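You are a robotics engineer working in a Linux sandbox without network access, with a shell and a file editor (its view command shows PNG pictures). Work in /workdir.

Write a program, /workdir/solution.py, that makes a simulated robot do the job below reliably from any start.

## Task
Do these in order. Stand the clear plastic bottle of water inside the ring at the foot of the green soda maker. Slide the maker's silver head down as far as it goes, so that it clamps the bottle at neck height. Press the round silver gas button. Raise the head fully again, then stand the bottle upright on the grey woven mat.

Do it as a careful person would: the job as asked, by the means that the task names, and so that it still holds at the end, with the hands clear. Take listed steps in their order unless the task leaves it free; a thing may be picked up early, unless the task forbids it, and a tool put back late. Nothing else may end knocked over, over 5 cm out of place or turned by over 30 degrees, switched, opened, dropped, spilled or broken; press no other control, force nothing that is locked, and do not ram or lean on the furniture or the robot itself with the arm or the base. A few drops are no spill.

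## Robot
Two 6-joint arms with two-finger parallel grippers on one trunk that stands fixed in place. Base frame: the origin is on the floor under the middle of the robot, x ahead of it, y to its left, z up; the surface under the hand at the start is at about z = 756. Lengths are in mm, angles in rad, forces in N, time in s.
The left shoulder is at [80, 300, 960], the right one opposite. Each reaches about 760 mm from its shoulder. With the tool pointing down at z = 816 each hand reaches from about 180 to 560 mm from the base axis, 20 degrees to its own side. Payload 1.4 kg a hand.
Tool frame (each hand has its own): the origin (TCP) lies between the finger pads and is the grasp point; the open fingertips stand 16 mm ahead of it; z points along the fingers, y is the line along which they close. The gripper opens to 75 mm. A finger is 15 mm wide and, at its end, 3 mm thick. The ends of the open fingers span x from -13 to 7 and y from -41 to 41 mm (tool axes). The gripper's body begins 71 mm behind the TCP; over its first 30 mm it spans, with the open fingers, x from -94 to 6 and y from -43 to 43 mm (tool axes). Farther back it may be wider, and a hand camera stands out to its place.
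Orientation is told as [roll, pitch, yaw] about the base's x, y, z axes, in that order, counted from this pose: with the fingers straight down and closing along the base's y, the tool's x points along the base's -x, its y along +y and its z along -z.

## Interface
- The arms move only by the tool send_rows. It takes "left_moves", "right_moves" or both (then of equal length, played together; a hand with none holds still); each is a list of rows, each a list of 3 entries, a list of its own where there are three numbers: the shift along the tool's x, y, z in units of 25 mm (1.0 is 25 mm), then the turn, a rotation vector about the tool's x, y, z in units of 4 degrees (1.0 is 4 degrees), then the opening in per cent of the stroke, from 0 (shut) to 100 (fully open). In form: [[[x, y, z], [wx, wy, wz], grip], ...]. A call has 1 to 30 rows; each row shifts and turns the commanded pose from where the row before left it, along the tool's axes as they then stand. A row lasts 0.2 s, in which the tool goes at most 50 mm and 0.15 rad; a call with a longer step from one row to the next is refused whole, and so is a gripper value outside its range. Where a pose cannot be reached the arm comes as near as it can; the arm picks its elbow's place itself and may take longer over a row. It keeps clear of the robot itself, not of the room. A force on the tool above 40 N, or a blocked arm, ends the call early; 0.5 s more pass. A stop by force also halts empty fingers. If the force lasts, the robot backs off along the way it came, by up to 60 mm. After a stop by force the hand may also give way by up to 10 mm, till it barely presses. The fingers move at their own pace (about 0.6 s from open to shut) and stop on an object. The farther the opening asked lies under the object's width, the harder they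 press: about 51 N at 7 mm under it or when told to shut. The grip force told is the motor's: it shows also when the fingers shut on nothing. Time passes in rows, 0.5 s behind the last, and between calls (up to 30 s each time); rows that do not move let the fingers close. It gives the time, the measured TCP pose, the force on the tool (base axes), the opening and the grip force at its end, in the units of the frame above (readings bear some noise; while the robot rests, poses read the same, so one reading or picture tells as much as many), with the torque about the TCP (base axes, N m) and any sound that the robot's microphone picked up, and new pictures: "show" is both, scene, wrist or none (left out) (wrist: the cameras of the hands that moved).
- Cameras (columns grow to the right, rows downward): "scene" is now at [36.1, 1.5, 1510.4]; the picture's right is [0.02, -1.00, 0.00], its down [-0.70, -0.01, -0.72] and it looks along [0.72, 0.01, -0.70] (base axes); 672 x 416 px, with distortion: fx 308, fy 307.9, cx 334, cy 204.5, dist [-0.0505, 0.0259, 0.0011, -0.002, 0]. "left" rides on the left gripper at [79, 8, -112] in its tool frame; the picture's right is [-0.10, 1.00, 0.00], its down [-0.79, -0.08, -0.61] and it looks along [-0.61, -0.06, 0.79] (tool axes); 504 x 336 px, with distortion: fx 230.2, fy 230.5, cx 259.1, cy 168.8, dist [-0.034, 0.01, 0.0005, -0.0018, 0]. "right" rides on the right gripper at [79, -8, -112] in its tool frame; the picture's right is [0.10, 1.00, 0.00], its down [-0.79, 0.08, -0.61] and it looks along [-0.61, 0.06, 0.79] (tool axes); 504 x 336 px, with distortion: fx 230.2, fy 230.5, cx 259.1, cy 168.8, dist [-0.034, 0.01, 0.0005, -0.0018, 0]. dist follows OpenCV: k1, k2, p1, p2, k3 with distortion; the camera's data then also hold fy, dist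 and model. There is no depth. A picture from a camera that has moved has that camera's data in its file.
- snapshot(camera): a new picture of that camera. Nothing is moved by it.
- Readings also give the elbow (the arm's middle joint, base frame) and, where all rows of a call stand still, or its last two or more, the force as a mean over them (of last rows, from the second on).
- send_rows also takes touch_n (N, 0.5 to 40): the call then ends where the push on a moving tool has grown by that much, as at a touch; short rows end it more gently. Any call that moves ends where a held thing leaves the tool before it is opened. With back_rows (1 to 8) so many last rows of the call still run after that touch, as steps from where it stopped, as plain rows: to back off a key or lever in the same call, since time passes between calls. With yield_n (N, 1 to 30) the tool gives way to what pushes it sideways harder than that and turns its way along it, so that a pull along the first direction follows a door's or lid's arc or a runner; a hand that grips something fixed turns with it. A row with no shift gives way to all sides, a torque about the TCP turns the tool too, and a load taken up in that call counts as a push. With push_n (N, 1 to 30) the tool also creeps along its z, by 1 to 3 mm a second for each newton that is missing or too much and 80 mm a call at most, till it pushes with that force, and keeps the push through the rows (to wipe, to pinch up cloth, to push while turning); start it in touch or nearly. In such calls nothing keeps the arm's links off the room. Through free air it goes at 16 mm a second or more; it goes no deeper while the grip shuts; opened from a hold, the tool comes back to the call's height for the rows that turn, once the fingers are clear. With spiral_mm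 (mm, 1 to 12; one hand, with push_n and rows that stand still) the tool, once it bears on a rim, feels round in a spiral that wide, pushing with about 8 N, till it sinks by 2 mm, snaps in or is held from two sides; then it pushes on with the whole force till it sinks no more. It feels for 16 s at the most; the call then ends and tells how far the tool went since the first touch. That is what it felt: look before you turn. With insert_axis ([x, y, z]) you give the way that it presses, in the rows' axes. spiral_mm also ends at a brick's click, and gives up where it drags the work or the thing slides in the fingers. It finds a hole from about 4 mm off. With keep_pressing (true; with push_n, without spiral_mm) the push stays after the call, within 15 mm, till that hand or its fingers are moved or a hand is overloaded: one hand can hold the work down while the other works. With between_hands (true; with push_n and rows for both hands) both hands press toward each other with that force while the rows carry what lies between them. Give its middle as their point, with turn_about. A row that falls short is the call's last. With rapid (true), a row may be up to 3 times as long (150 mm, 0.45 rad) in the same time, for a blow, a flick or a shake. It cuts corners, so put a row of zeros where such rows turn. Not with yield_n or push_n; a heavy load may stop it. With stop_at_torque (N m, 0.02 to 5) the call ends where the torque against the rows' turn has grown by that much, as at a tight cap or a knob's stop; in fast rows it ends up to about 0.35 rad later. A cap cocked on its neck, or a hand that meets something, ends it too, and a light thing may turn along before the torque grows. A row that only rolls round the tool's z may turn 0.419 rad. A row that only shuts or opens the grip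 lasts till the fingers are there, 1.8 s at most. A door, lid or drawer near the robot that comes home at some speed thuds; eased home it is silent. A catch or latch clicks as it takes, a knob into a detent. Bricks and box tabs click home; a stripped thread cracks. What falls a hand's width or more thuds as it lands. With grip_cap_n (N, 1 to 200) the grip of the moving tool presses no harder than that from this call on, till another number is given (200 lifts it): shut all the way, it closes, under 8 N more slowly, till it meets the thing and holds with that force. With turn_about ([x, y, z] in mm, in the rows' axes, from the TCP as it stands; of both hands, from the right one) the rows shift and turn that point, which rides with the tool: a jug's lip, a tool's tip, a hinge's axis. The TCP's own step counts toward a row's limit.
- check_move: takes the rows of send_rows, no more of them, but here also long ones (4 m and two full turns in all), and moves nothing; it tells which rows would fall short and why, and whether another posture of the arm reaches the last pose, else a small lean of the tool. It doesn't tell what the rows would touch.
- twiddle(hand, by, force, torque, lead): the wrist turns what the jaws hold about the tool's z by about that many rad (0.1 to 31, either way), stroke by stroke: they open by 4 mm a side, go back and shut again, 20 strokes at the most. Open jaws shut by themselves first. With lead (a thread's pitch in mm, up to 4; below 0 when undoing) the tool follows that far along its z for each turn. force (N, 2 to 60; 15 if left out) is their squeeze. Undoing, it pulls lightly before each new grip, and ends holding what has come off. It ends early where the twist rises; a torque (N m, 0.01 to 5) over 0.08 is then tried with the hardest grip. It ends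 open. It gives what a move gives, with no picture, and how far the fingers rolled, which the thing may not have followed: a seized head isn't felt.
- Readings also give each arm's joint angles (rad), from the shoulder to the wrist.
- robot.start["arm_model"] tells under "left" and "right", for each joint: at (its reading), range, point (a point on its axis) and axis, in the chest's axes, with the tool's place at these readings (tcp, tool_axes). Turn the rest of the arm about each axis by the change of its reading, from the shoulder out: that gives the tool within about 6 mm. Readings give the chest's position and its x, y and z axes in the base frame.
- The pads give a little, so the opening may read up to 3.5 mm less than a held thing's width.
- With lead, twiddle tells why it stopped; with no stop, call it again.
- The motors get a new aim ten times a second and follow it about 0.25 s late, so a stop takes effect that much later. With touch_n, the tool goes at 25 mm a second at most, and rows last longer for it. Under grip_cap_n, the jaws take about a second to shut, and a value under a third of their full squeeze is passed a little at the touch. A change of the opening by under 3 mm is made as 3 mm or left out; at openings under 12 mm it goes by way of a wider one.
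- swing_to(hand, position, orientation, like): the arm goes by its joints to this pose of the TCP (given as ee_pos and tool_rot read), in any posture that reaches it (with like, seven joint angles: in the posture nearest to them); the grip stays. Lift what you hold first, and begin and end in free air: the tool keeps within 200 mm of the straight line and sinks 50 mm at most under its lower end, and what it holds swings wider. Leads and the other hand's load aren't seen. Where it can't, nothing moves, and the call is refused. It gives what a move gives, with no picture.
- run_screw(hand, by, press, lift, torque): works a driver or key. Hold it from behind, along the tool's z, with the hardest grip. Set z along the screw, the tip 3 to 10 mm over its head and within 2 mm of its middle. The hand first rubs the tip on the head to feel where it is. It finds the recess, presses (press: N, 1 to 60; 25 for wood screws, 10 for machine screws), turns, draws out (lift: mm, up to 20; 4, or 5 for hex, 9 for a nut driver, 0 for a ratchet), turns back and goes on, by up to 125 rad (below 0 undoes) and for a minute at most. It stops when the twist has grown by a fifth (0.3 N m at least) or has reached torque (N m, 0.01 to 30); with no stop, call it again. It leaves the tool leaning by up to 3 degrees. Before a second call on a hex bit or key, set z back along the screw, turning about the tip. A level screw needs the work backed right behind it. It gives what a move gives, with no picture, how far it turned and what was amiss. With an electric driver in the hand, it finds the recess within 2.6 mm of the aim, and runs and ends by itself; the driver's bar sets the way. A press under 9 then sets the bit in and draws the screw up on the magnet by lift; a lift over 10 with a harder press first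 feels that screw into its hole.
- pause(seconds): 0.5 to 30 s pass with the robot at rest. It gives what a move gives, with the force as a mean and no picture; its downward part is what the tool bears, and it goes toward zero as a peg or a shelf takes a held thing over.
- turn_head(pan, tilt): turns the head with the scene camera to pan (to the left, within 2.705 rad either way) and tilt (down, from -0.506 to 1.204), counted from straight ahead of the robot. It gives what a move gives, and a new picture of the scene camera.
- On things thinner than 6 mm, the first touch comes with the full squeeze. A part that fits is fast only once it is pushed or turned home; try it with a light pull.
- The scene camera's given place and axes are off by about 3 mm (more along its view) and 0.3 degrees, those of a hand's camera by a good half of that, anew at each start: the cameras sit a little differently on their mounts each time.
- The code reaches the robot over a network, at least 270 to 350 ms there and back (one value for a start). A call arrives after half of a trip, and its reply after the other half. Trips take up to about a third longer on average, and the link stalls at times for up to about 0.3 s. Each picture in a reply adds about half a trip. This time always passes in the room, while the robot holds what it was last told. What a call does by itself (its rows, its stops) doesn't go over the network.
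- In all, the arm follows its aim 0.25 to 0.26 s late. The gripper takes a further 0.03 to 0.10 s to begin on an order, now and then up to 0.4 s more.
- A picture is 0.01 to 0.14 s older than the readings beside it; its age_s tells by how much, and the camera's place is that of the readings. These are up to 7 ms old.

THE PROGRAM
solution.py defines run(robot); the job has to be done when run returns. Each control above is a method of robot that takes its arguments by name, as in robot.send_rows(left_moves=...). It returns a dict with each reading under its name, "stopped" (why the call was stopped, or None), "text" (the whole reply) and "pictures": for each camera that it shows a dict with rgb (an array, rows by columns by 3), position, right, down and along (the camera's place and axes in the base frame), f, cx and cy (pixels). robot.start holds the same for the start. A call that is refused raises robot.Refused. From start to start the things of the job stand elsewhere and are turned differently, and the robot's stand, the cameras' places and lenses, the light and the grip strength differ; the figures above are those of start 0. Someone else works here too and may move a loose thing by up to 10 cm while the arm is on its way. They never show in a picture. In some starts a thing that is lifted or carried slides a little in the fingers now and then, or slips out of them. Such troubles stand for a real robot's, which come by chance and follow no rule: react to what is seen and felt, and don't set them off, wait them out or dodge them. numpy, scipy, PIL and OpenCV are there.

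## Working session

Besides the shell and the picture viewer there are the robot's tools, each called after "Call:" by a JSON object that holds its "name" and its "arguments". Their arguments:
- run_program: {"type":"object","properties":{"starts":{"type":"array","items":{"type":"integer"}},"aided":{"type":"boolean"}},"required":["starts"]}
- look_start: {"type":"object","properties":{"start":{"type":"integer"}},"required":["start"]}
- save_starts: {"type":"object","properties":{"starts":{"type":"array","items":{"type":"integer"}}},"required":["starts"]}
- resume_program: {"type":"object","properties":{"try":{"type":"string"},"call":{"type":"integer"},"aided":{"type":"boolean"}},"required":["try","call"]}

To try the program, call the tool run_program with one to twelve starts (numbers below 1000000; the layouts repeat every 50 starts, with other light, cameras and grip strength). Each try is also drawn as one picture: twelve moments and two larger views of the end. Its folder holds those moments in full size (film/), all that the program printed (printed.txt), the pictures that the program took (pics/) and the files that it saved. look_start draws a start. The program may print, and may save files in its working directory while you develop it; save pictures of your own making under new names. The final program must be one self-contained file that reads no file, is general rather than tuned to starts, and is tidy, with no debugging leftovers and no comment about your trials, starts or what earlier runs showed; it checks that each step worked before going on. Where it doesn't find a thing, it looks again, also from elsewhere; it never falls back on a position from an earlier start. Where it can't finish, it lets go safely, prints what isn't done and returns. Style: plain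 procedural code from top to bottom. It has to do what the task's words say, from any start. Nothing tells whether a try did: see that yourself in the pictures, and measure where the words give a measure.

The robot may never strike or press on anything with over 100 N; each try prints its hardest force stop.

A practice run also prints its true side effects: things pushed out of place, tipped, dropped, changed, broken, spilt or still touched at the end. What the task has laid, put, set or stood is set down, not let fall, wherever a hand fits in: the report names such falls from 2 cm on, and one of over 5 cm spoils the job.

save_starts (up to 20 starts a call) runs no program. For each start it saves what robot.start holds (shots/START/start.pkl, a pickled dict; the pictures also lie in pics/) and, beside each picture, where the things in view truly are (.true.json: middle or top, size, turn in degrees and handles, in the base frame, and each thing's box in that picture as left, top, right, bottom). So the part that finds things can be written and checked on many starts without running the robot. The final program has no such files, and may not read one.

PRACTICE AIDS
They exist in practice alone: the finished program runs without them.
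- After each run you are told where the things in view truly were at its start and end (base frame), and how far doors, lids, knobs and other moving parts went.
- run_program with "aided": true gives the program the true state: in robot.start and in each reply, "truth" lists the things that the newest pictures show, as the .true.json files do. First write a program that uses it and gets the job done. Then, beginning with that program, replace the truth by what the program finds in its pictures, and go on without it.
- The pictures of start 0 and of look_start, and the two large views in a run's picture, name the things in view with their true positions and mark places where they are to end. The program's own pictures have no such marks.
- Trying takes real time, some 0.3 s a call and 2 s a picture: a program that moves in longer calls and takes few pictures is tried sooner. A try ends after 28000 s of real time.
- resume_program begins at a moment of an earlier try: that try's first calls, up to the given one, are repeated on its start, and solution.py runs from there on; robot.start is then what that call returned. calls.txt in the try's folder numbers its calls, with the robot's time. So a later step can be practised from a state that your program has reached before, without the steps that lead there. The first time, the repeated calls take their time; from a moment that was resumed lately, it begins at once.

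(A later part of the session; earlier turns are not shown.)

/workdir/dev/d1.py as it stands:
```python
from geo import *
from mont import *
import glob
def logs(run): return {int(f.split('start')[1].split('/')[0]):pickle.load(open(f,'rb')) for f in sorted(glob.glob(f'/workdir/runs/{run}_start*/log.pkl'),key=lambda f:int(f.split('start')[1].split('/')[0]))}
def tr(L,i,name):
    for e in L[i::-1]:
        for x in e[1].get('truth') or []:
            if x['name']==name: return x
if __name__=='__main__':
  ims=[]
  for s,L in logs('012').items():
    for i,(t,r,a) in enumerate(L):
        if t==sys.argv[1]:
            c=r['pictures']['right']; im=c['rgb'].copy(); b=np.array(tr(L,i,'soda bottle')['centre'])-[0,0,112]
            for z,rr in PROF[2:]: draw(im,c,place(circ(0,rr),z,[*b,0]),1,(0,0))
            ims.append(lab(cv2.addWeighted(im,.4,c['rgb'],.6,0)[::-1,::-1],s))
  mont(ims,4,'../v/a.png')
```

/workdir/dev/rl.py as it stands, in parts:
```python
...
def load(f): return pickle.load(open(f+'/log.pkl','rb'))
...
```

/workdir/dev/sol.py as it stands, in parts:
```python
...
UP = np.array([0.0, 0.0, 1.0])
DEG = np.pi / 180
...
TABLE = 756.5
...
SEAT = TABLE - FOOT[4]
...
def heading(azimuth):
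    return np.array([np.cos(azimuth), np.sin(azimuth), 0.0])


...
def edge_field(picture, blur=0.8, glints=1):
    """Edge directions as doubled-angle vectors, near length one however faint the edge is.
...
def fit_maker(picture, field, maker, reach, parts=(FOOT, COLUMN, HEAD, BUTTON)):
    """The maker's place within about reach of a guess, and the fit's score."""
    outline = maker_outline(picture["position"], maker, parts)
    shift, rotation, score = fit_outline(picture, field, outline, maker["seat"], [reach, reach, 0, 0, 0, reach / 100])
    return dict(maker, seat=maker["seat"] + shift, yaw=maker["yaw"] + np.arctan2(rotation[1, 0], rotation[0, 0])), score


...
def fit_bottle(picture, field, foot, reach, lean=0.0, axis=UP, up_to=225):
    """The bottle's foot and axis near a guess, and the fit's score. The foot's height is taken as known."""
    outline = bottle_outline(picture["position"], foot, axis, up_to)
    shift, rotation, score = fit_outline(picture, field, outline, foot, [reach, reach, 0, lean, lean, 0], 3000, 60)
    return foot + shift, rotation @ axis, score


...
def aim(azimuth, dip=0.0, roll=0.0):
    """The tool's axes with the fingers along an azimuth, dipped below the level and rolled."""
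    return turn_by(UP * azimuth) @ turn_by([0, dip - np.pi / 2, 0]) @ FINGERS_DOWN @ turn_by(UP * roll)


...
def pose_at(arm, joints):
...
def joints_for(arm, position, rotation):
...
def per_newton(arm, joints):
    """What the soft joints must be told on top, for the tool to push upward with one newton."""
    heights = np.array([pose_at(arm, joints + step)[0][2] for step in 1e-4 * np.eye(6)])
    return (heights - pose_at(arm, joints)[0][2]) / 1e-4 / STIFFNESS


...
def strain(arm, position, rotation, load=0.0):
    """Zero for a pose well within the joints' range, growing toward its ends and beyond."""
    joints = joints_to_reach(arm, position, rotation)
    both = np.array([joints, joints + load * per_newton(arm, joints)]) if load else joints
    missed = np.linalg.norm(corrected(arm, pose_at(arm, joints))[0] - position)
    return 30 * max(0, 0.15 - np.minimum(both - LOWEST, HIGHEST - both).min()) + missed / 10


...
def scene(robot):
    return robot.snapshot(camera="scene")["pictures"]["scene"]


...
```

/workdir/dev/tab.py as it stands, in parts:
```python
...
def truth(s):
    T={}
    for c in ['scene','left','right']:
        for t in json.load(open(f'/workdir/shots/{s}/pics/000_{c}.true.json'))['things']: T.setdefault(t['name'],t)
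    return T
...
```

```bash
cd /workdir/dev; cat tab.py; cat s2.py; python - <<'E'
import json,glob
f=glob.glob('/workdir/shots/0/pics/*scene.true.json')+glob.glob('/workdir/shots/0/*scene.true.json'); print(f)
print(open(f[0]).read()[:2500])
E
```

```text
import json,pickle,numpy as np
def truth(s):
    T={}
    for c in ['scene','left','right']:
        for t in json.load(open(f'/workdir/shots/{s}/pics/000_{c}.true.json'))['things']: T.setdefault(t['name'],t)
    return T
if __name__=='__main__':
  for s in range(30,50):
    T=truth(s)
    d=pickle.load(open(f'shots/{s}/start.pkl','rb'))
    g=lambda n,k: T.get(n,{}).get(k)
    print(s,'bot',g('soda bottle','centre'),'seat',g('soda maker bottle seat','top'),g('soda maker bottle seat','yaw'),'mat',g('woven table mat','centre'),d['head pan, tilt'], np.round(d['left_ee_pos']),np.round(d['right_ee_pos']))
  print(truth(17)['woven table mat'])
from sol import *
from tab import truth
import pickle,sys
np.set_printoptions(precision=0,suppress=True)
tilt=float(sys.argv[1])
for s in range(50):
    T=truth(s); st=pickle.load(open(f'../shots/{s}/start.pkl','rb'))
    class R: start=st
    arms=[new_arm(R,'right',1),new_arm(R,'left',-1)]; arms[1]['parked']=True
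    se=T['soda maker bottle seat']; m=dict(seat=np.array(se['top']),yaw=(se['yaw']+90)*DEG,drop=0); foot=np.array(T['soda bottle']['centre'])-[0,0,112]
    for a in arms: a['turn']=turn_by(heading(m['yaw']+np.pi/2+.3*a['side'])*tilt*DEG)
    o=[]
    def P(name,*a,**k):
        r=[best_approach(arm,m,*a,**k) for arm in arms]; i=int(r[1][0]+2<r[0][0]); c,az,d=r[i]
        o.append(f"{name}{'RL'[i]} {c:.1f} {(az-m['yaw'])/DEG:.0f}/{d/DEG:.0f}"); return az,d
    P('face',on_maker(m,0,0,HEAD[5]+15),10*DEG,130)
    az,d=P('pick',foot+UP*NECK,0,70,load=6.2,leeway=45,beside=True)
    P('in',m['seat']+UP*NECK,d-LEAN,140,load=6.2)
    P('down',on_maker(m,10,0,340),12*DEG,60)
    P('btn',on_maker(m,118,0,402),12*DEG,90,leeway=45)
    az,d=P('fork',on_maker(m,30,0,250),-3*DEG,110,roll=np.pi/2)
    q=joints_to_reach(arms[0],on_maker(m,30,-30,300),aim(az,d,np.pi/2)); o.append('maxN %.0f'%((LOWEST[3]-q[3])/per_newton(arms[0],q)[3]))
    az,d=P('out',m['seat']+UP*NECK,-4*DEG,110,load=6.2)
    C=np.ascontiguousarray(np.array(T['woven table mat']['corners'],np.float32)[:,:2]); G=level_grid(TABLE+3,4).reshape(-1,3)
    mask=cv2.fillConvexPoly(np.zeros(level_grid(0,4).shape[:2],np.uint8),np.round((C-[100,-700])/4).astype(np.int32),1); dep=4*cv2.distanceTransform(np.pad(mask,1),cv2.DIST_L2,5)[1:-1,1:-1].ravel()
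    if s%5==2:
        c,sp,az=spot_on_mat(arms[0],m,(G[dep>55],dep[dep>55]),d); o.append(f"mat {c:.1f} {(sp-m['seat'])[:2]} az{(az-m['yaw'])/DEG:.0f} in{cv2.pointPolygonTest(C,(sp[0],sp[1]),True):.0f}")
    if len(sys.argv)<3 or s%5==2: print(s,*o)
['/workdir/shots/0/pics/000_scene.true.json']
{"time_s": 0.0, "things": [{"name": "soda bottle", "centre": [468.0, -289.0, 869.0], "size": [80.0, 79.0, 225.0], "yaw": 89.0, "tilt": 0, "foot_top_z": [757.0, 982.0], "box": [429, 233, 479, 305]}, {"name": "soda maker bottle seat", "top": [512.0, -70.0, 777.0], "size": [80.0, 80.0], "yaw": -90.0}, {"name": "soda maker head", "centre": [525.0, -70.0, 1084.0], "handles": [[485.0, -70.0, 1084.0]], "moves": "slides", "axis": [0.0, 0.0, -1.0], "now": 0.8, "shut_open": [0.0, 58.0], "box": [350, 162, 397, 215]}, {"name": "soda maker gas button", "centre": [630.0, -70.0, 1151.0], "handles": [[630.0, -70.0, 1154.0]], "moves": "slides", "axis": [0.0, 0.0, -1.0], "now": -0.0, "shut_open": [0.0, 3.0], "box": [362, 127, 380, 139]}, {"name": "woven table mat", "centre": [505.0, 260.0, 758.0], "corners": [[351.0, 27.0, 758.0], [682.0, 41.0, 759.0], [665.0, 502.0, 758.0], [334.0, 488.0, 760.0]], "top_z": 761.0, "own_corners": [[665.0, 502.0, 758.0], [334.0, 488.0, 760.0], [351.0, 27.0, 758.0], [682.0, 41.0, 759.0]], "lies_open": 1.0, "box": [137, 231, 329, 340]}, {"name": "soda maker", "centre": [565.0, -70.0, 952.0], "size": [130.0, 230.0, 390.0], "yaw": -90.0, "tilt": 0, "foot_top_z": [757.0, 1147.0], "box": [339, 125, 394, 298]}]}
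```

```bash
cd /workdir/dev; cat > y2.py <<'E'
import sol,numpy as np
from sol import *
np.set_printoptions(precision=2,suppress=True,linewidth=220)
def arm(side): return dict(side=side,shoulder=np.array([60,-300*side,960.]),shift=np.zeros(3),turn=np.eye(3))
def lag(a,p,R):
    q=joints_for(a,p,R); return np.linalg.norm(pose_at(a,q+6.2*per_newton(a,q))[0]-p), strain(a,p,R,6.2)
for seat,yaw in [((x,y),0) for x in (512,562) for y in (-120,-70,-20)]+[((412,313),45)]:
  for side in (1,-1):
    a=arm(side); o=[]
    for off in (20,30,45,55,65,75,90):
        az=(yaw+side*off)*DEG; p=np.array([*seat,777+211+15.])
        l,s=lag(a,p,aim(az,-3.5*DEG)); l2,s2=lag(a,p-140*heading(az),aim(az,-3.5*DEG)); o.append(f'{off}:{l:.0f}/{s:.1f}|{l2:.0f}/{s2:.1f}')
    print(seat,'RL'[side<0],'  '.join(o))
E
python y2.py
```

```text
(512, -120) R 20:64/0.0|56/1.6  30:62/0.0|52/0.8  45:54/0.0|34/0.0  55:46/0.0|26/0.4  65:39/0.0|23/7.6  75:33/0.0|25/50.7  90:34/22.1|26/51.0
(512, -120) L 20:69/0.0|50/0.0  30:74/0.0|58/0.0  45:77/0.0|63/0.0  55:74/0.0|59/0.0  65:69/0.0|51/0.0  75:63/0.0|43/0.0  90:52/0.0|35/0.0
(512, -70) R 20:65/0.0|54/0.0  30:65/0.0|56/0.0  45:60/0.0|42/0.0  55:53/0.0|32/0.0  65:45/0.0|26/0.6  75:38/0.0|26/12.9  90:32/1.3|23/51.1
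(512, -70) L 20:67/0.0|49/0.0  30:72/0.0|57/0.0  45:73/0.0|59/0.0  55:69/0.0|52/0.0  65:63/0.0|44/0.0  75:56/0.0|36/0.0  90:45/0.0|32/1.3
(512, -20) R 20:65/0.0|51/0.0  30:68/0.0|57/0.0  45:65/0.0|50/0.0  55:59/0.0|40/0.0  65:51/0.0|31/0.0  75:44/0.0|27/0.7  90:35/0.0|28/46.0
(512, -20) L 20:66/0.0|50/0.0  30:70/0.0|57/0.0  45:68/0.0|55/0.0  55:63/0.0|46/0.0  65:57/0.0|37/0.0  75:49/0.0|30/0.0  90:39/0.0|34/22.1
(562, -120) R 20:68/0.0|58/0.0  30:66/0.0|53/0.0  45:58/0.0|38/0.0  55:50/0.0|30/0.0  65:43/0.0|27/2.0  75:37/0.0|32/36.2  90:39/17.5|65/55.4
(562, -120) L 20:75/0.0|57/0.0  30:80/0.0|64/0.0  45:81/0.0|66/0.0  55:78/0.0|60/0.0  65:72/0.0|53/0.0  75:65/0.0|45/0.0  90:55/0.0|39/0.0
(562, -70) R 20:70/0.0|58/0.0  30:69/0.0|57/0.0  45:63/0.0|45/0.0  55:56/0.0|36/0.0  65:48/0.0|30/0.0  75:42/0.0|29/6.0  90:36/1.7|54/50.4
(562, -70) L 20:73/0.0|56/0.0  30:77/0.0|62/0.0  45:76/0.0|61/0.0  55:72/0.0|54/0.0  65:66/0.0|46/0.0  75:59/0.0|39/0.0  90:48/0.0|36/1.7
(562, -20) R 20:71/0.0|57/0.0  30:72/0.0|60/0.0  45:68/0.0|51/0.0  55:62/0.0|42/0.0  65:55/0.0|35/0.0  75:47/0.0|31/0.0  90:39/0.0|40/36.1
(562, -20) L 20:72/0.0|56/0.0  30:74/0.0|61/0.0  45:72/0.0|56/0.0  55:67/0.0|48/0.0  65:60/0.0|40/0.0  75:52/0.0|34/0.0  90:43/0.0|39/17.5
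(412, 313) R 20:88/0.0|71/0.0  30:85/0.0|66/0.0  45:76/0.0|56/0.0  55:69/0.0|50/0.0  65:60/12.4|45/0.0  75:59/15.0|47/13.6  90:128/23.5|235/71.0
(412, 313) L 20:42/0.0|16/10.8  30:51/0.3|25/6.9  45:56/1.0|49/15.1  55:51/0.4|26/6.8  65:43/0.0|17/7.0  75:33/0.0|15/39.0  90:22/2.7|13/32.5
```

```bash
cd /workdir/dev; time python s2.py 0 | cut -c1-200; python - <<'E'
from tab import truth
for s in range(50):
    T=truth(s); print(s,T['soda bottle']['centre'][:2],T['soda maker bottle seat']['top'][:2],end=' | ')
E
```

```text
0 faceR 0.0 45/10 pickR 0.0 45/0 inR 0.0 45/-4 downR 0.0 45/12 btnR 0.0 45/12 forkR 0.0 45/-3 maxN 38 outR 0.0 45/-4
1 faceR 0.0 45/10 pickR 0.0 45/0 inR 0.0 45/-4 downR 0.0 45/12 btnR 0.0 45/12 forkR 0.0 45/-3 maxN 42 outR 0.0 45/-4
2 faceR 0.0 45/10 pickR 0.6 60/0 inR 0.0 45/-4 downR 0.0 45/12 btnR 0.0 45/12 forkR 0.0 45/-3 maxN 38 outR 0.0 45/-4 mat 1.2 [ 28. 238.] az44 in133
3 faceR 0.0 45/10 pickR 0.0 45/0 inR 0.0 45/-4 downR 0.0 45/12 btnR 13.3 30/12 forkR 0.0 45/-3 maxN 42 outR 0.0 45/-4
4 faceR 0.0 45/10 pickR 0.0 45/0 inR 0.0 45/-4 downR 0.0 45/12 btnR 0.0 45/12 forkR 0.0 45/-3 maxN 42 outR 0.0 45/-4
5 faceR 0.0 45/10 pickR 0.6 60/0 inR 0.0 45/-4 downR 0.0 45/12 btnR 0.0 45/12 forkR 0.0 45/-3 maxN 38 outR 0.0 45/-4
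6 faceR 0.0 45/10 pickR 0.2 40/0 inR 0.0 45/-4 downR 0.0 45/12 btnR 0.0 45/12 forkR 0.0 45/-3 maxN 38 outR 0.0 45/-4
7 faceR 0.0 45/10 pickR 0.0 45/0 inR 0.0 45/-4 downR 0.0 45/12 btnR 0.0 45/12 forkR 0.0 45/-3 maxN 38 outR 0.0 45/-4 mat 1.2 [ 28. 238.] az44 in133
8 faceR 0.0 45/10 pickR 0.6 45/2 inR 0.0 45/-2 downR 0.0 45/12 btnR 0.0 45/12 forkR 0.0 45/-3 maxN 36 outR 0.0 45/-4
9 faceR 0.0 45/10 pickR 0.2 40/0 inR 0.0 45/-4 downR 0.0 45/12 btnR 11.9 30/12 forkR 0.0 45/-3 maxN 44 outR 0.0 45/-4
10 faceR 0.0 45/10 pickR 0.0 45/0 inR 0.0 45/-4 downR 0.0 45/12 btnR 0.1 45/12 forkR 0.0 45/-3 maxN 37 outR 0.0 45/-4
11 faceR 0.0 45/10 pickR 0.0 45/0 inR 0.0 45/-4 downR 0.0 45/12 btnR 1.0 20/12 forkR 0.0 45/-3 maxN 47 outR 0.0 45/-4
12 faceR 0.0 45/10 pickR 0.0 45/0 inR 0.0 45/-4 downR 0.0 45/12 btnR 11.9 30/12 forkR 0.0 45/-3 maxN 44 outR 0.0 45/-4 mat 1.4 [ 38. 234.] az41 in127
13 faceR 0.0 45/10 pickR 0.6 40/2 inR 0.0 45/-2 downR 0.0 45/12 btnR 0.0 45/12 forkR 0.0 45/-3 maxN 38 outR 0.0 45/-4
14 faceR 0.0 45/10 pickR 0.6 60/0 inR 0.0 45/-4 downR 0.0 45/12 btnR 0.0 45/12 forkR 0.0 45/-3 maxN 36 outR 0.0 45/-4
15 faceR 0.0 45/10 pickR 0.0 45/0 inR 0.0 45/-4 downR 0.0 45/12 btnR 11.9 30/12 forkR 0.0 45/-3 maxN 44 outR 0.0 45/-4
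16 faceR 0.0 45/10 pickR 0.0 45/0 inR 0.0 45/-4 downR 0.0 45/12 btnR 12.0 30/12 forkR 0.0 45/-3 maxN 44 outR 0.0 45/-4
17 faceL 0.0 -45/10 pickR 0.0 45/0 inR 0.0 45/-4 downL 0.0 -45/12 btnL 0.0 -45/12 forkR 0.6 30/-3 maxN 68 outR 0.0 45/-4 mat 4.3 [-160.  119.] az30 in95
18 faceR 0.0 45/10 pickR 0.0 45/0 inR 0.0 45/-4 downR 0.0 45/12 btnR 11.9 30/12 forkR 0.0 45/-3 maxN 44 outR 0.0 45/-4
19 faceR 0.0 45/10 pickR 0.4 35/0 inR 0.0 45/-4 downR 0.0 45/12 btnR 0.0 45/12 forkR 0.0 45/-3 maxN 42 outR 0.0 45/-4
20 faceR 0.0 45/10 pickR 0.0 45/0 inR 0.0 45/-4 downR 0.0 45/12 btnR 0.0 45/12 forkR 0.0 45/-3 maxN 38 outR 0.0 45/-4
21 faceR 0.0 45/10 pickR 1.2 35/4 inR 0.0 45/0 downR 0.0 45/12 btnR 0.0 45/12 forkR 0.0 45/-3 maxN 38 outR 0.0 45/-4
22 faceR 0.0 45/10 pickR 0.4 35/0 inR 0.0 45/-4 downR 0.0 45/12 btnR 0.0 45/12 forkR 0.0 45/-3 maxN 38 outR 0.0 45/-4 mat 1.2 [ 28. 238.] az44 in133
23 faceR 0.0 45/10 pickR 0.0 45/0 inR 0.0 45/-4 downR 0.0 45/12 btnR 11.9 30/12 forkR 0.0 45/-3 maxN 44 outR 0.0 45/-4
24 faceR 0.0 45/10 pickR 0.0 45/0 inR 0.0 45/-4 downR 0.0 45/12 btnR 0.0 45/12 forkR 0.0 45/-3 maxN 38 outR 0.0 45/-4
25 faceR 0.0 45/10 pickR 0.0 45/0 inR 0.0 45/-4 downR 0.0 45/12 btnR 0.0 45/12 forkR 0.0 45/-3 maxN 38 outR 0.0 45/-4
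26 faceR 0.0 45/10 pickR 0.6 60/0 inR 0.0 45/-4 downR 0.0 45/12 btnR 0.0 45/12 forkR 0.0 45/-3 maxN 38 outR 0.0 45/-4
27 faceR 0.0 45/10 pickR 0.0 45/0 inR 0.0 45/-4 downR 0.0 45/12 btnR 11.9 30/12 forkR 0.0 45/-3 maxN 44 outR 0.0 45/-4 mat 1.4 [ 38. 234.] az41 in127
28 faceR 0.0 45/10 pickR 0.0 45/0 inR 0.0 45/-4 downR 0.0 45/12 btnR 0.0 45/12 forkR 0.0 45/-3 maxN 36 outR 0.0 45/-4
29 faceR 0.0 45/10 pickR 0.2 50/0 inR 0.0 45/-4 downR 0.0 45/12 btnR 1.0 20/12 forkR 0.0 45/-3 maxN 48 outR 0.0 45/-4
30 faceR 0.0 45/10 pickR 0.0 45/0 inR 0.0 45/-4 downR 0.0 45/12 btnR 11.9 30/12 forkR 0.0 45/-3 maxN 44 outR 0.0 45/-4
31 faceR 0.0 45/10 pickR 0.0 45/0 inR 0.0 45/-4 downR 0.0 45/12 btnR 0.0 45/12 forkR 0.0 45/-3 maxN 42 outR 0.0 45/-4
32 faceR 0.0 45/10 pickR 1.4 55/4 inR 0.0 45/0 downR 0.0 45/12 btnR 0.0 45/12 forkR 0.0 45/-3 maxN 38 outR 0.0 45/-4 mat 1.2 [ 28. 238.] az44 in133
33 faceR 0.0 45/10 pickR 0.4 55/0 inR 0.0 45/-4 downR 0.0 45/12 btnR 0.0 45/12 forkR 0.0 45/-3 maxN 36 outR 0.0 45/-4
34 faceR 0.0 45/10 pickR 0.2 40/0 inR 0.0 45/-4 downR 0.0 45/12 btnR 11.9 30/12 forkR 0.0 45/-3 maxN 44 outR 0.0 45/-4
35 faceR 0.0 45/10 pickR 0.2 40/0 inR 0.0 45/-4 downR 0.0 45/12 btnR 0.0 45/12 forkR 0.0 45/-3 maxN 38 outR 0.0 45/-4
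36 faceR 0.0 45/10 pickR 0.8 25/0 inR 0.0 45/-4 downR 0.0 45/12 btnR 0.0 45/12 forkR 0.0 45/-3 maxN 42 outR 0.0 45/-4
37 faceR 0.0 45/10 pickR 0.0 45/0 inR 0.0 45/-4 downR 0.0 45/12 btnR 0.0 45/12 forkR 0.0 45/-3 maxN 36 outR 0.0 45/-4 mat 1.2 [ 24. 236.] az47 in131
38 faceR 0.0 45/10 pickR 0.4 35/0 inR 0.0 45/-4 downR 0.0 45/12 btnR 11.9 30/12 forkR 0.0 45/-3 maxN 44 outR 0.0 45/-4
39 faceR 0.0 45/10 pickR 0.0 45/0 inR 0.0 45/-4 downR 0.0 45/12 btnR 1.0 20/12 forkR 0.0 45/-3 maxN 48 outR 0.0 45/-4
40 faceR 0.0 45/10 pickR 0.0 45/0 inR 0.0 45/-4 downR 0.0 45/12 btnR 13.3 30/12 forkR 0.0 45/-3 maxN 42 outR 0.0 45/-4
41 faceR 0.0 45/10 pickR 0.2 40/0 inR 0.0 45/-4 downR 0.0 45/12 btnR 0.0 45/12 forkR 0.0 45/-3 maxN 42 outR 0.0 45/-4
42 faceR 0.0 45/10 pickR 1.3 40/4 inR 0.0 45/0 downR 0.0 45/12 btnR 0.0 45/12 forkR 0.0 45/-3 maxN 36 outR 0.0 45/-4 mat 1.2 [ 24. 236.] az47 in131
43 faceR 0.0 45/10 pickR 1.0 30/2 inR 0.0 45/-2 downR 0.0 45/12 btnR 0.0 45/12 forkR 0.0 45/-3 maxN 38 outR 0.0 45/-4
44 faceR 0.0 45/10 pickR 0.0 45/0 inR 0.0 45/-4 downR 0.0 45/12 btnR 0.0 45/12 forkR 0.0 45/-3 maxN 38 outR 0.0 45/-4
45 faceR 0.0 45/10 pickR 1.6 25/4 inR 0.0 45/0 downR 0.0 45/12 btnR 0.0 45/12 forkR 0.0 45/-3 maxN 42 outR 0.0 45/-4
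46 faceR 0.0 45/10 pickR 0.0 45/0 inR 0.0 45/-4 downR 0.0 45/12 btnR 0.0 45/12 forkR 0.0 45/-3 maxN 38 outR 0.0 45/-4
47 faceR 0.0 45/10 pickR 0.0 45/0 inR 0.0 45/-4 downR 0.0 45/12 btnR 11.9 30/12 forkR 0.0 45/-3 maxN 44 outR 0.0 45/-4 mat 1.4 [ 38. 234.] az41 in127
48 faceR 0.0 45/10 pickR 0.6 30/0 inR 0.0 45/-4 downR 0.0 45/12 btnR 0.0 45/12 forkR 0.0 45/-3 maxN 38 outR 0.0 45/-4
49 faceR 0.0 45/10 pickR 0.0 45/0 inR 0.0 45/-4 downR 0.0 45/12 btnR 0.0 45/12 forkR 0.0 45/-3 maxN 42 outR 0.0 45/-4
0 [468.0, -289.0] [512.0, -70.0] | 1 [464.0, -247.0] [512.0, -120.0] | 2 [386.0, -144.0] [512.0, -70.0] | 3 [501.0, -236.0] [562.0, -20.0] | 4 [451.0, -257.0] [512.0, -120.0] | 5 [376.0, -157.0] [512.0, -70.0] | 6 [418.0, -278.0] [512.0, -70.0] | 7 [475.0, -296.0] [512.0, -70.0] | 8 [384.0, -243.0] [512.0, -20.0] | 9 [450.0, -309.0] [562.0, -70.0] | 10 [465.0, -213.0] [512.0, -20.0] | 11 [528.0, -300.0] [562.0, -120.0] | 12 [488.0, -217.0] [562.0, -70.0] | 13 [402.0, -261.0] [512.0, -70.0] | 14 [386.0, -156.0] [512.0, -20.0] | 15 [429.0, -175.0] [562.0, -70.0] | 16 [422.0, -209.0] [562.0, -70.0] | 17 [448.0, 69.0] [412.0, 313.0] | 18 [491.0, -302.0] [562.0, -70.0] | 19 [446.0, -343.0] [512.0, -120.0] | 20 [461.0, -269.0] [512.0, -70.0] | 21 [386.0, -286.0] [512.0, -70.0] | 22 [436.0, -323.0] [512.0, -70.0] | 23 [490.0, -291.0] [562.0, -70.0] | 24 [403.0, -242.0] [512.0, -70.0] | 25 [439.0, -270.0] [512.0, -70.0] | 26 [387.0, -162.0] [512.0, -70.0] | 27 [513.0, -226.0] [562.0, -70.0] | 28 [456.0, -270.0] [512.0, -20.0] | 29 [431.0, -144.0] [562.0, -120.0] | 30 [511.0, -218.0] [562.0, -70.0] | 31 [425.0, -247.0] [512.0, -120.0] | 32 [357.0, -177.0] [512.0, -70.0] | 33 [398.0, -193.0] [512.0, -20.0] | 34 [466.0, -304.0] [562.0, -70.0] | 35 [407.0, -280.0] [512.0, -70.0] | 36 [425.0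, -369.0] [512.0, -120.0] | 37 [498.0, -225.0] [512.0, -20.0] | 38 [442.0, -316.0] [562.0, -70.0] | 39 [430.0, -170.0] [562.0, -120.0] | 40 [438.0, -168.0] [562.0, -20.0] | 41 [455.0, -296.0] [512.0, -120.0] | 42 [369.0, -261.0] [512.0, -20.0] | 43 [409.0, -324.0] [512.0, -70.0] | 44 [435.0, -272.0] [512.0, -70.0] | 45 [382.0, -351.0] [512.0, -120.0] | 46 [423.0, -247.0] [512.0, -70.0] | 47 [434.0, -193.0] [562.0, -70.0] | 48 [412.0, -343.0] [512.0, -70.0] | 49 [482.0, -274.0] [512.0, -120.0] | 
real	0m22.433s
user	0m22.411s
sys	0m0.135s
```

```bash
cd /workdir/dev; ls ../runs | tr '\n' ' '; ls ../runs/012_start3; cat ../runs/012_start3/calls.txt | tail -3; python - <<'E'
import pickle,glob
for f in glob.glob('/workdir/runs/012_start3/*.pkl'):
    L=pickle.load(open(f,'rb')); print(f,type(L),len(L))
    for e in (L[:12] if isinstance(L,list) else L.items()): print(str(e)[:300])
E
tail -60 ../runs/012_start3/solution.py
```

```text
002_start1 005_start0 006_start0 007_start0 008_start0 009_start0 010_start0 011_start0 012_start1 012_start11 012_start17 012_start2 012_start29 012_start3 012_start32 012_start36 012_start42 012_start45 012_start8 012_start9 013_start0 calls.txt
film
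film.png
log.pkl
pics
printed.txt
solution.py
22 37.5 s send_rows
23 39.0 s send_rows
24 40.1 s send_rows
/workdir/runs/012_start3/log.pkl <class 'list'> 25
('start', {'stopped': None, 'text': 'time_s: 0.0\nleft_ee_pos: [396.5, 297.4, 885.3]\nleft_tool_rot: [-0.007, -0.001, -0.008]\nleft_ft_force: [0.3, -0.6, 0.7]\nleft_torque: [0.0, -0.02, -0.02]\nleft_width: 74.9\nleft_grasp_force: 0.0\nleft_joint angles: [0.005, 0.466, 0.0, 1.627, 1.049, 1.564, -0.00
('jgo', {'stopped': None, 'text': "time_s: 1.9\nleft_ee_pos: [372.6, 296.7, 1102.6]\nleft_tool_rot: [-0.003, -0.691, -0.01]\nleft_ft_force: [-1.9, 0.5, -5.3]\nleft_torque: [0.01, -0.1, -0.03]\nleft_width: 74.9\nleft_grasp_force: 0.1\nleft_joint angles: [0.007, -0.225, 0.0, 1.635, 1.04, 1.564, -0.003
('jgo', {'stopped': None, 'text': "time_s: 4.2\nleft_ee_pos: [445.7, 298.1, 1295.3]\nleft_tool_rot: [-0.239, -1.564, 0.234]\nleft_ft_force: [0.7, 0.2, -2.2]\nleft_torque: [0.02, 0.1, -0.01]\nleft_width: 74.9\nleft_grasp_force: 0.1\nleft_joint angles: [0.003, -0.342, 0.0, 1.6, 0.319, 1.567, 0.002]\nl
('jgo', {'stopped': None, 'text': "time_s: 6.0\nleft_ee_pos: [398.0, 482.2, 1301.6]\nleft_tool_rot: [2.815, -1.555, -2.316]\nleft_ft_force: [1.1, -1.3, 0.6]\nleft_torque: [0.02, 0.05, 0.1]\nleft_width: 74.9\nleft_grasp_force: 0.1\nleft_joint angles: [-0.489, -0.349, 0.0, 1.6, 0.304, 1.583, -0.005]\n
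('jgo', {'stopped': None, 'text': "time_s: 8.2\nleft_ee_pos: [397.9, 482.3, 1301.5]\nleft_tool_rot: [2.817, -1.555, -2.316]\nleft_ft_force: [1.2, -0.9, 1.6]\nleft_torque: [0.01, 0.05, 0.02]\nleft_width: 74.9\nleft_grasp_force: 0.0\nleft_joint angles: [-0.489, -0.351, 0.0, 1.602, 0.304, 1.583, -0.005
('jgo', {'stopped': None, 'text': "time_s: 10.4\nleft_ee_pos: [397.9, 482.4, 1301.5]\nleft_tool_rot: [2.819, -1.555, -2.318]\nleft_ft_force: [0.3, -0.5, 1.6]\nleft_torque: [-0.01, 0.05, 0.04]\nleft_width: 74.9\nleft_grasp_force: 0.1\nleft_joint angles: [-0.489, -0.351, 0.0, 1.602, 0.304, 1.583, -0.0
('jgo', {'stopped': None, 'text': "time_s: 12.3\nleft_ee_pos: [397.9, 482.4, 1301.4]\nleft_tool_rot: [2.821, -1.555, -2.319]\nleft_ft_force: [0.9, -0.7, 0.4]\nleft_torque: [0.01, 0.06, 0.03]\nleft_width: 74.9\nleft_grasp_force: 0.0\nleft_joint angles: [-0.489, -0.351, 0.0, 1.602, 0.304, 1.583, -0.00
('head', {'stopped': None, 'text': 'time_s: 13.8\nleft_ee_pos: [397.9, 482.4, 1301.4]\nleft_tool_rot: [2.821, -1.555, -2.319]\nleft_ft_force: [-0.4, -0.3, 0.0]\nleft_torque: [0.02, 0.08, 0.08]\nleft_width: 74.9\nleft_grasp_force: 0.2\nleft_joint angles: [-0.489, -0.351, 0.0, 1.602, 0.304, 1.583, -0.
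('head', {'stopped': None, 'text': 'time_s: 15.4\nleft_ee_pos: [397.9, 482.5, 1301.4]\nleft_tool_rot: [2.822, -1.555, -2.321]\nleft_ft_force: [-0.4, -0.7, 1.0]\nleft_torque: [0.05, 0.07, 0.05]\nleft_width: 74.9\nleft_grasp_force: 0.0\nleft_joint angles: [-0.489, -0.351, 0.0, 1.602, 0.304, 1.583, -0.
('jgo', {'stopped': None, 'text': "time_s: 18.5\nleft_ee_pos: [397.9, 482.6, 1301.3]\nleft_tool_rot: [2.824, -1.555, -2.323]\nleft_ft_force: [1.4, -0.7, -0.2]\nleft_torque: [-0.01, 0.1, 0.02]\nleft_width: 74.9\nleft_grasp_force: 0.2\nleft_joint angles: [-0.489, -0.351, 0.0, 1.602, 0.304, 1.583, -0.0
('snap', {'stopped': None, 'text': 'taken', 'taken': '', 'truth': [{'name': 'soda bottle', 'centre': [501.0, -236.0, 869.0], 'size': [80.0, 79.0, 225.0], 'yaw': -40.0, 'tilt': 0, 'foot_top_z': [757.0, 982.0]}, {'name': 'soda maker bottle seat', 'top': [562.0, -20.0, 777.0], 'size': [80.0, 80.0], 'ya
('go', {'stopped': None, 'text': "time_s: 20.1\nleft_ee_pos: [397.9, 482.6, 1301.3]\nleft_tool_rot: [2.826, -1.555, -2.325]\nleft_ft_force: [0.5, -0.7, 1.5]\nleft_mean force: [1.21, -0.36, 0.98]\nleft_torque: [0.0, 0.07, 0.04]\nleft_width: 74.9\nleft_grasp_force: 0.0\nleft_joint angles: [-0.489, -0.
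        if np.linalg.norm(p-a['want'][0])<tol and Rot.from_matrix(R.T@a['want'][1]).magnitude()<rad(1): break
        go(h,trim=a['trim']+gain*(ik(h,*a['want'])-ik(h,p,R)),tag='settle',n=2,hold=1,**kw)
def swing(h,p,R,tag='swing'):
    r=S['robot'].swing_to(hand=h,position=[float(v) for v in p],orientation=euler_of(R)); P=(np.array(p,float),R); A[h].update(want=P,cmd=P,load=0.,trim=np.zeros(6)); return note(tag,r,h)
def snap(c='scene',tag='snap'): return note(tag,S['robot'].snapshot(camera=c))
def head(pan,tilt): return note('head',S['robot'].turn_head(pan=pan,tilt=tilt))
def lift(h,ang=0.7):
    p,R=A[h]['want']; b=base_of(h); d=p-b; d[2]=0; d/=np.linalg.norm(d); sh=b+20*d; n=np.cross(d,UP)
    for a in (ang/2,ang):
        Q=Rot.from_rotvec(n*a).as_matrix(); go(h,sh+Q@(p-sh),Q@R,tag='lift')
def save(): pickle.dump(LOG,open('log.pkl','wb'))
def pulse(h,peak,tag='pulse',show='scene',rate=1.5,hold=3,**kw):
    a=A[h]; q=ik(h,*a['want']); lv=lever(h,q)/KP; n=int(np.ceil(abs(peak-a['load'])/rate)); m=int(np.ceil(abs(peak-a['load'])/4))
    rows=[]; cp,cR=a['cmd']
    for ld in [*np.linspace(a['load'],peak,n+1)[1:],*[peak]*hold,*np.linspace(peak,a['load'],m+1)[1:]]:
        np_,nR=fk(h,q+lv*ld+a['trim'])
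        rows.append([(cR.T@(np_-cp)/25).tolist(),(Rot.from_matrix(cR.T@nR).as_rotvec()/rad(4)).tolist(),a['grip']]); cp,cR=np_,nR
    r=S['robot'].send_rows(**{h+'_moves':rows},show=show,**kw); note(f'{tag}{peak}',r,h); return r
LO=np.array([-2.58,-1.536,0.5,-1.536,-1.536,-2.06]);HI=np.array([2.58,2.059,3.054,1.536,1.536,2.06])
def margin(h,p,R,load=0):
    q=ik(h,p,R); q2=q+lever(h,q)*load/KP
    if np.linalg.norm(fk(h,q)[0]-p)>1: return -1
    return min((q-LO).min(),(HI-q).min(),(q2-LO).min(),(HI-q2).min())
def jgo(h,q,tag='jgo',show='none'):
    a=A[h]; cp,cR=a['cmd']; q0=ik(h,cp,cR); n=2
    while True:
        P=[fk(h,q0+(q-q0)*t) for t in np.linspace(0,1,n+1)]
        if all(np.linalg.norm(u[0]-v[0])<45 and Rot.from_matrix(u[1].T@v[1]).magnitude()<.14 for u,v in zip(P,P[1:])): break
        n+=1
    rows=[]
    for np_,nR in P[1:]:
        rows.append([(cR.T@(np_-cp)/25).tolist(),(Rot.from_matrix(cR.T@nR).as_rotvec()/rad(4)).tolist(),a['grip']]); cp,cR=np_,nR
    for k in range(0,n,30): r=S['robot'].send_rows(**{h+'_moves':rows[k:k+30]})
    a.update(want=P[-1],cmd=P[-1],load=0.,trim=np.zeros(6)); return note(tag,r,h)
def run(robot):
    init(robot)
    try:
        for h,s in (('left',1),('right',-1)):
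            q=ik(h,*A[h]['cmd']); jgo(h,q-[0,.7,0,0,0,0]); jgo(h,np.array([q[0],-.35,1.6,.3,0,0])); jgo(h,np.array([s*.5,-.35,1.6,.3,0,0]))
        head(0,0.9)
        if not thing('soda maker bottle seat'): head(.7,.9)
        s=thing('soda maker bottle seat'); seat=np.array(s['top']); yaw=rad(s['yaw']+90)
        head(float(np.arctan2(seat[1]-100,seat[0])),0.95)
        b=np.array(thing('soda bottle')['centre']); h='right'
        m,az=max((min(margin(h,np.r_[b[:2],972]-k*aim(rad(az))[:,2],aim(rad(az)),ld) for k,ld in ((60,0),(6,7)))-abs(rad(az-45)-yaw)*.2,az) for az in range(0,121,5))
        R=aim(rad(az)); z=R[:,2]; P=np.r_[b[:2],972]
        jgo(h,ik(h,P-60*z+[0,0,130],R)); snap()
        b=np.array(thing('soda bottle')['centre']); 
        if np.linalg.norm(b[:2]-P[:2])>5: print('MOVED at hover',b[:2]-P[:2])
        P=np.r_[b[:2],972]
        go(h,P-60*z+[0,0,130]); go(h,P-60*z); settle(h); go(h,show='both',tag='stand')
        b=np.array(thing('soda bottle')['centre']); 
        if np.linalg.norm(b[:2]-P[:2])>5: print('MOVED at standoff',b[:2]-P[:2])
        else:
            go(h,P-10*z,step=12); settle(h); go(h,show='both',tag='near')
            go(h,P-60*z)
        go(h,A[h]['want'][0]+[0,0,130])
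        R=aim(yaw+rad(45),0); z=R[:,2]
        go(h,np.r_[seat[:2],1110]-130*z,R); settle(h); go(h,show='both',tag='maker')
    finally: save()
```

```bash
cd /workdir/dev; cat mont.py; cat s1.py; python - <<'E'
import cv2
im=cv2.imread('/workdir/runs/013_start0/pics/387_scene.png'); print(im.shape)
cv2.imwrite('/workdir/v/a.png',cv2.resize(im[60:360,60:460],None,fx=3,fy=3,interpolation=cv2.INTER_CUBIC))
E
```

```text
import sys,pickle,cv2,numpy as np
def mont(ims,cols,out,scale=1):
    ims=[cv2.resize(np.ascontiguousarray(i),None,fx=scale,fy=scale,interpolation=cv2.INTER_CUBIC) if scale!=1 else i for i in ims]
    H=max(i.shape[0] for i in ims);W=max(i.shape[1] for i in ims)
    rows=(len(ims)+cols-1)//cols
    M=np.zeros((rows*H,cols*W,3),np.uint8)
    for k,i in enumerate(ims): M[k//cols*H:k//cols*H+i.shape[0],k%cols*W:k%cols*W+i.shape[1]]=i
    cv2.imwrite(out,M[...,::-1])
def lab(im,t):
    im=np.ascontiguousarray(im).copy(); cv2.putText(im,str(t),(3,14),0,.5,(255,255,0),1); return im
if __name__=='__main__':
    L=pickle.load(open(sys.argv[1]+'/log.pkl','rb')); cam=sys.argv[2]
    idx=[int(a) for a in sys.argv[5:]] or [i for i,e in enumerate(L) if cam in e[1].get('pictures',{})]
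    mont([lab(L[i][1]['pictures'][cam]['rgb'],f'{i} {L[i][0]}') for i in idx],int(sys.argv[3]),'/workdir/v/a.png',float(sys.argv[4]))
from d1 import *
from tab import truth
import time,io,contextlib
exec(open('../src/a_head.py').read()+open('../src/b_see.py').read())
np.set_printoptions(precision=2,suppress=True)
cases=[]
for s,L in logs('012').items():
    for i in (7,8,10):
        if 'scene' in L[i][1].get('pictures',{}): cases.append((f'{s}:{i}',L[i][1]['pictures']['scene'],truth(s)))
if len(sys.argv)>1: cases=[(str(s),start(s)['pictures']['scene'],truth(s)) for s in range(50)]
for name,c,T in cases:
    t0=time.time(); o=io.StringIO()
    with contextlib.redirect_stdout(o): m=find_maker(c,0.8); b=find_bottle(c); mat=find_mat(c)
    st=T['soda maker bottle seat']; out=[name]
    if m: out+=[(m['seat']-st['top'])[:2].round(1),round(m['yaw']/DEG-st['yaw']-90,1),'drop',round(head_drop(c,m),1)]
    else: out+=['NO MAKER']
    out+=['B',(b-T['soda bottle']['centre'])[:2].round(1) if b is not None else 'NONE']
    if mat:
        C=np.ascontiguousarray(np.array(T["woven table mat"]["corners"],np.float32)[:,:2]); d=np.array([cv2.pointPolygonTest(C,(float(p[0]),float(p[1])),True) for p in mat[0]])
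        out+=['M',int(mat[1].max()),int((d-mat[1]).min())]
    else: out+=['NO MAT']
    x=o.getvalue().split('\n'); print(*out,'|',x[0][12:16],x[-2][13:25],f'{time.time()-t0:.0f}s')
(416, 672, 3)
```

View /workdir/v/a.png

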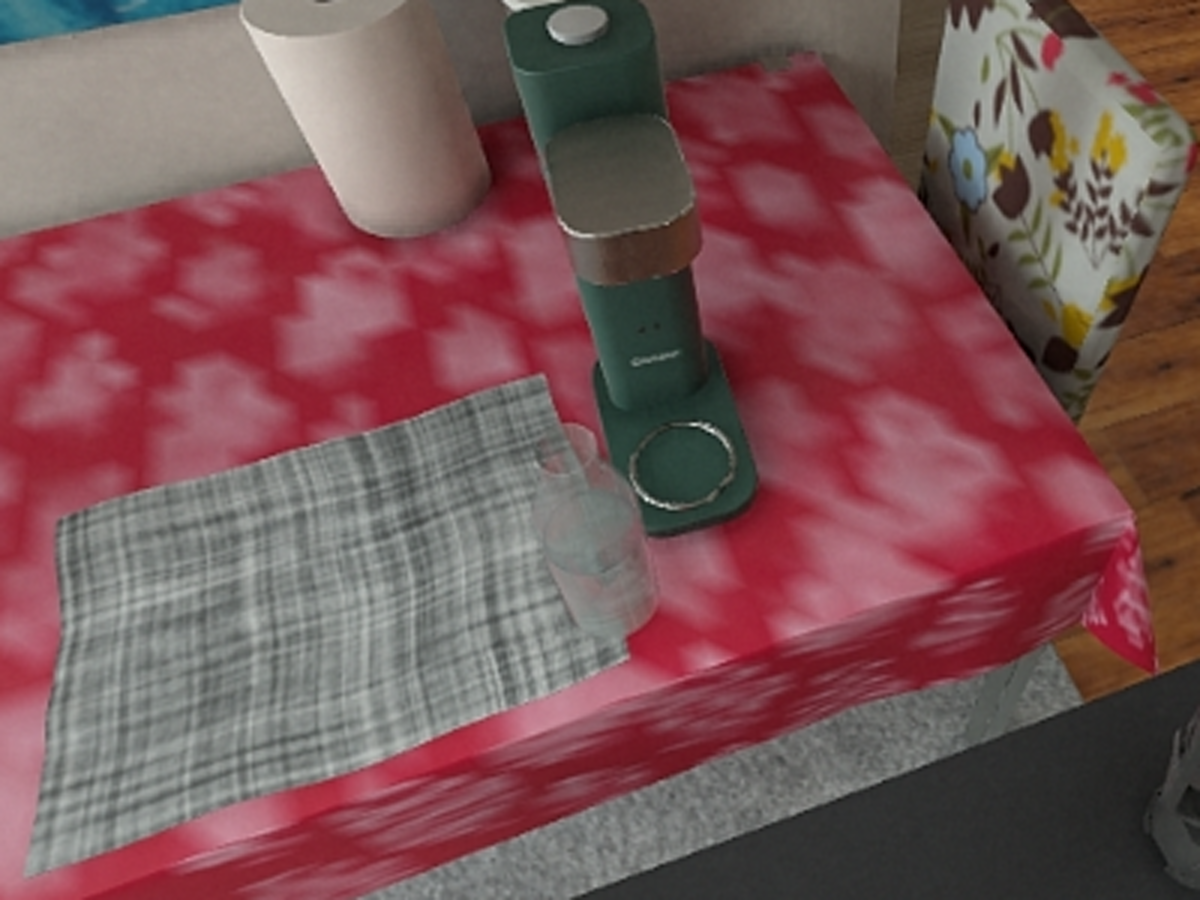

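```bash
cd /workdir/dev; cat > y3.py <<'E'
import sol,pickle,numpy as np
from sol import *
from tab import truth
import rl
np.set_printoptions(precision=1,suppress=True,linewidth=200)
cases=[]
for s in (1,2,3,8,9,11,17,29,32,36,42,45):
    L=pickle.load(open(f'/workdir/runs/012_start{s}/log.pkl','rb')); T=truth(s)
    for i in (7,8):
        c=L[i][1].get('pictures',{}).get('scene')
        if c is None: continue
        se=T['soda maker bottle seat']; f=edge_field(c)
        m,sc=fit_maker(c,f,dict(seat=np.r_[se['top'][:2],SEAT],yaw=(se['yaw']+90)*DEG,drop=0.8),8)
        if sc>.3: cases.append((s,c,f,m['seat']-np.r_[se['top'][:2],SEAT],np.r_[T['soda bottle']['centre'][:2],TABLE]))
pickle.dump(cases,open('cases_scene.pkl','wb'))
print(len(cases))
for B in [((2,40),(150,40),(199,22),(225,21.7)),((5,40),(150,40),(199,22),(225,21.7)),((8,40),(150,40),(199,22),(225,21.7)),((5,39),(150,39.5),(199,22),(225,21.7))]:
  sol.BOTTLE=B
  for lean,up in ((0,225),(0.03,195),(0,150)):
    E=[]
    for s,c,f,e,b in cases:
        foot,ax,sc=fit_bottle(c,f,b+e,6,lean,UP,up); r=(b-c['position'])*[1,1,0]; r/=np.linalg.norm(r); n=np.cross(UP,r)
        E.append([(foot-b-e)@r,(foot-b-e)@n,ax@r/DEG,ax@n/DEG,sc*100])
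    print(B[0],lean,up,np.median(E,0),np.std(E,0))
E
time python y3.py
```

```text
24
(2, 40) 0 225 [ 1.8 -0.5  0.   0.  55.8] [1.5 1.4 0.  0.  4.6]
(2, 40) 0.03 195 [ 3.  -0.2 -1.1 -0.1 60.6] [2.2 1.4 0.8 0.2 3.5]
(2, 40) 0 150 [ 2.6 -0.2  0.   0.  60.2] [2.  1.4 0.  0.  3.9]
(5, 40) 0 225 [ 1.1 -0.6  0.   0.  55.8] [1.3 1.5 0.  0.  4.1]
(5, 40) 0.03 195 [ 1.2 -0.1 -0.6 -0.1 60.3] [2.1 1.4 0.8 0.3 3.4]
(5, 40) 0 150 [ 1.1 -0.2  0.   0.  59.6] [2.  1.4 0.  0.  3.8]
(8, 40) 0 225 [ 0.4 -0.6  0.   0.  54.6] [1.3 1.4 0.  0.  3.8]
(8, 40) 0.03 195 [-0.8 -0.2 -0.  -0.1 60. ] [1.9 1.4 0.7 0.3 3.3]
(8, 40) 0 150 [-0.8 -0.2  0.   0.  58.7] [1.8 1.3 0.  0.  3.6]
(5, 39) 0 225 [ 0.8 -0.4  0.   0.  56.9] [1.3 1.5 0.  0.  4.6]
(5, 39) 0.03 195 [-0.3 -0.3 -0.2  0.  63.8] [2.2 1.5 0.8 0.3 4.1]
(5, 39) 0 150 [-0.1 -0.3  0.   0.  63.3] [2.  1.5 0.  0.  4.7]
real	0m18.794s
user	0m26.879s
sys	0m1.809s
```

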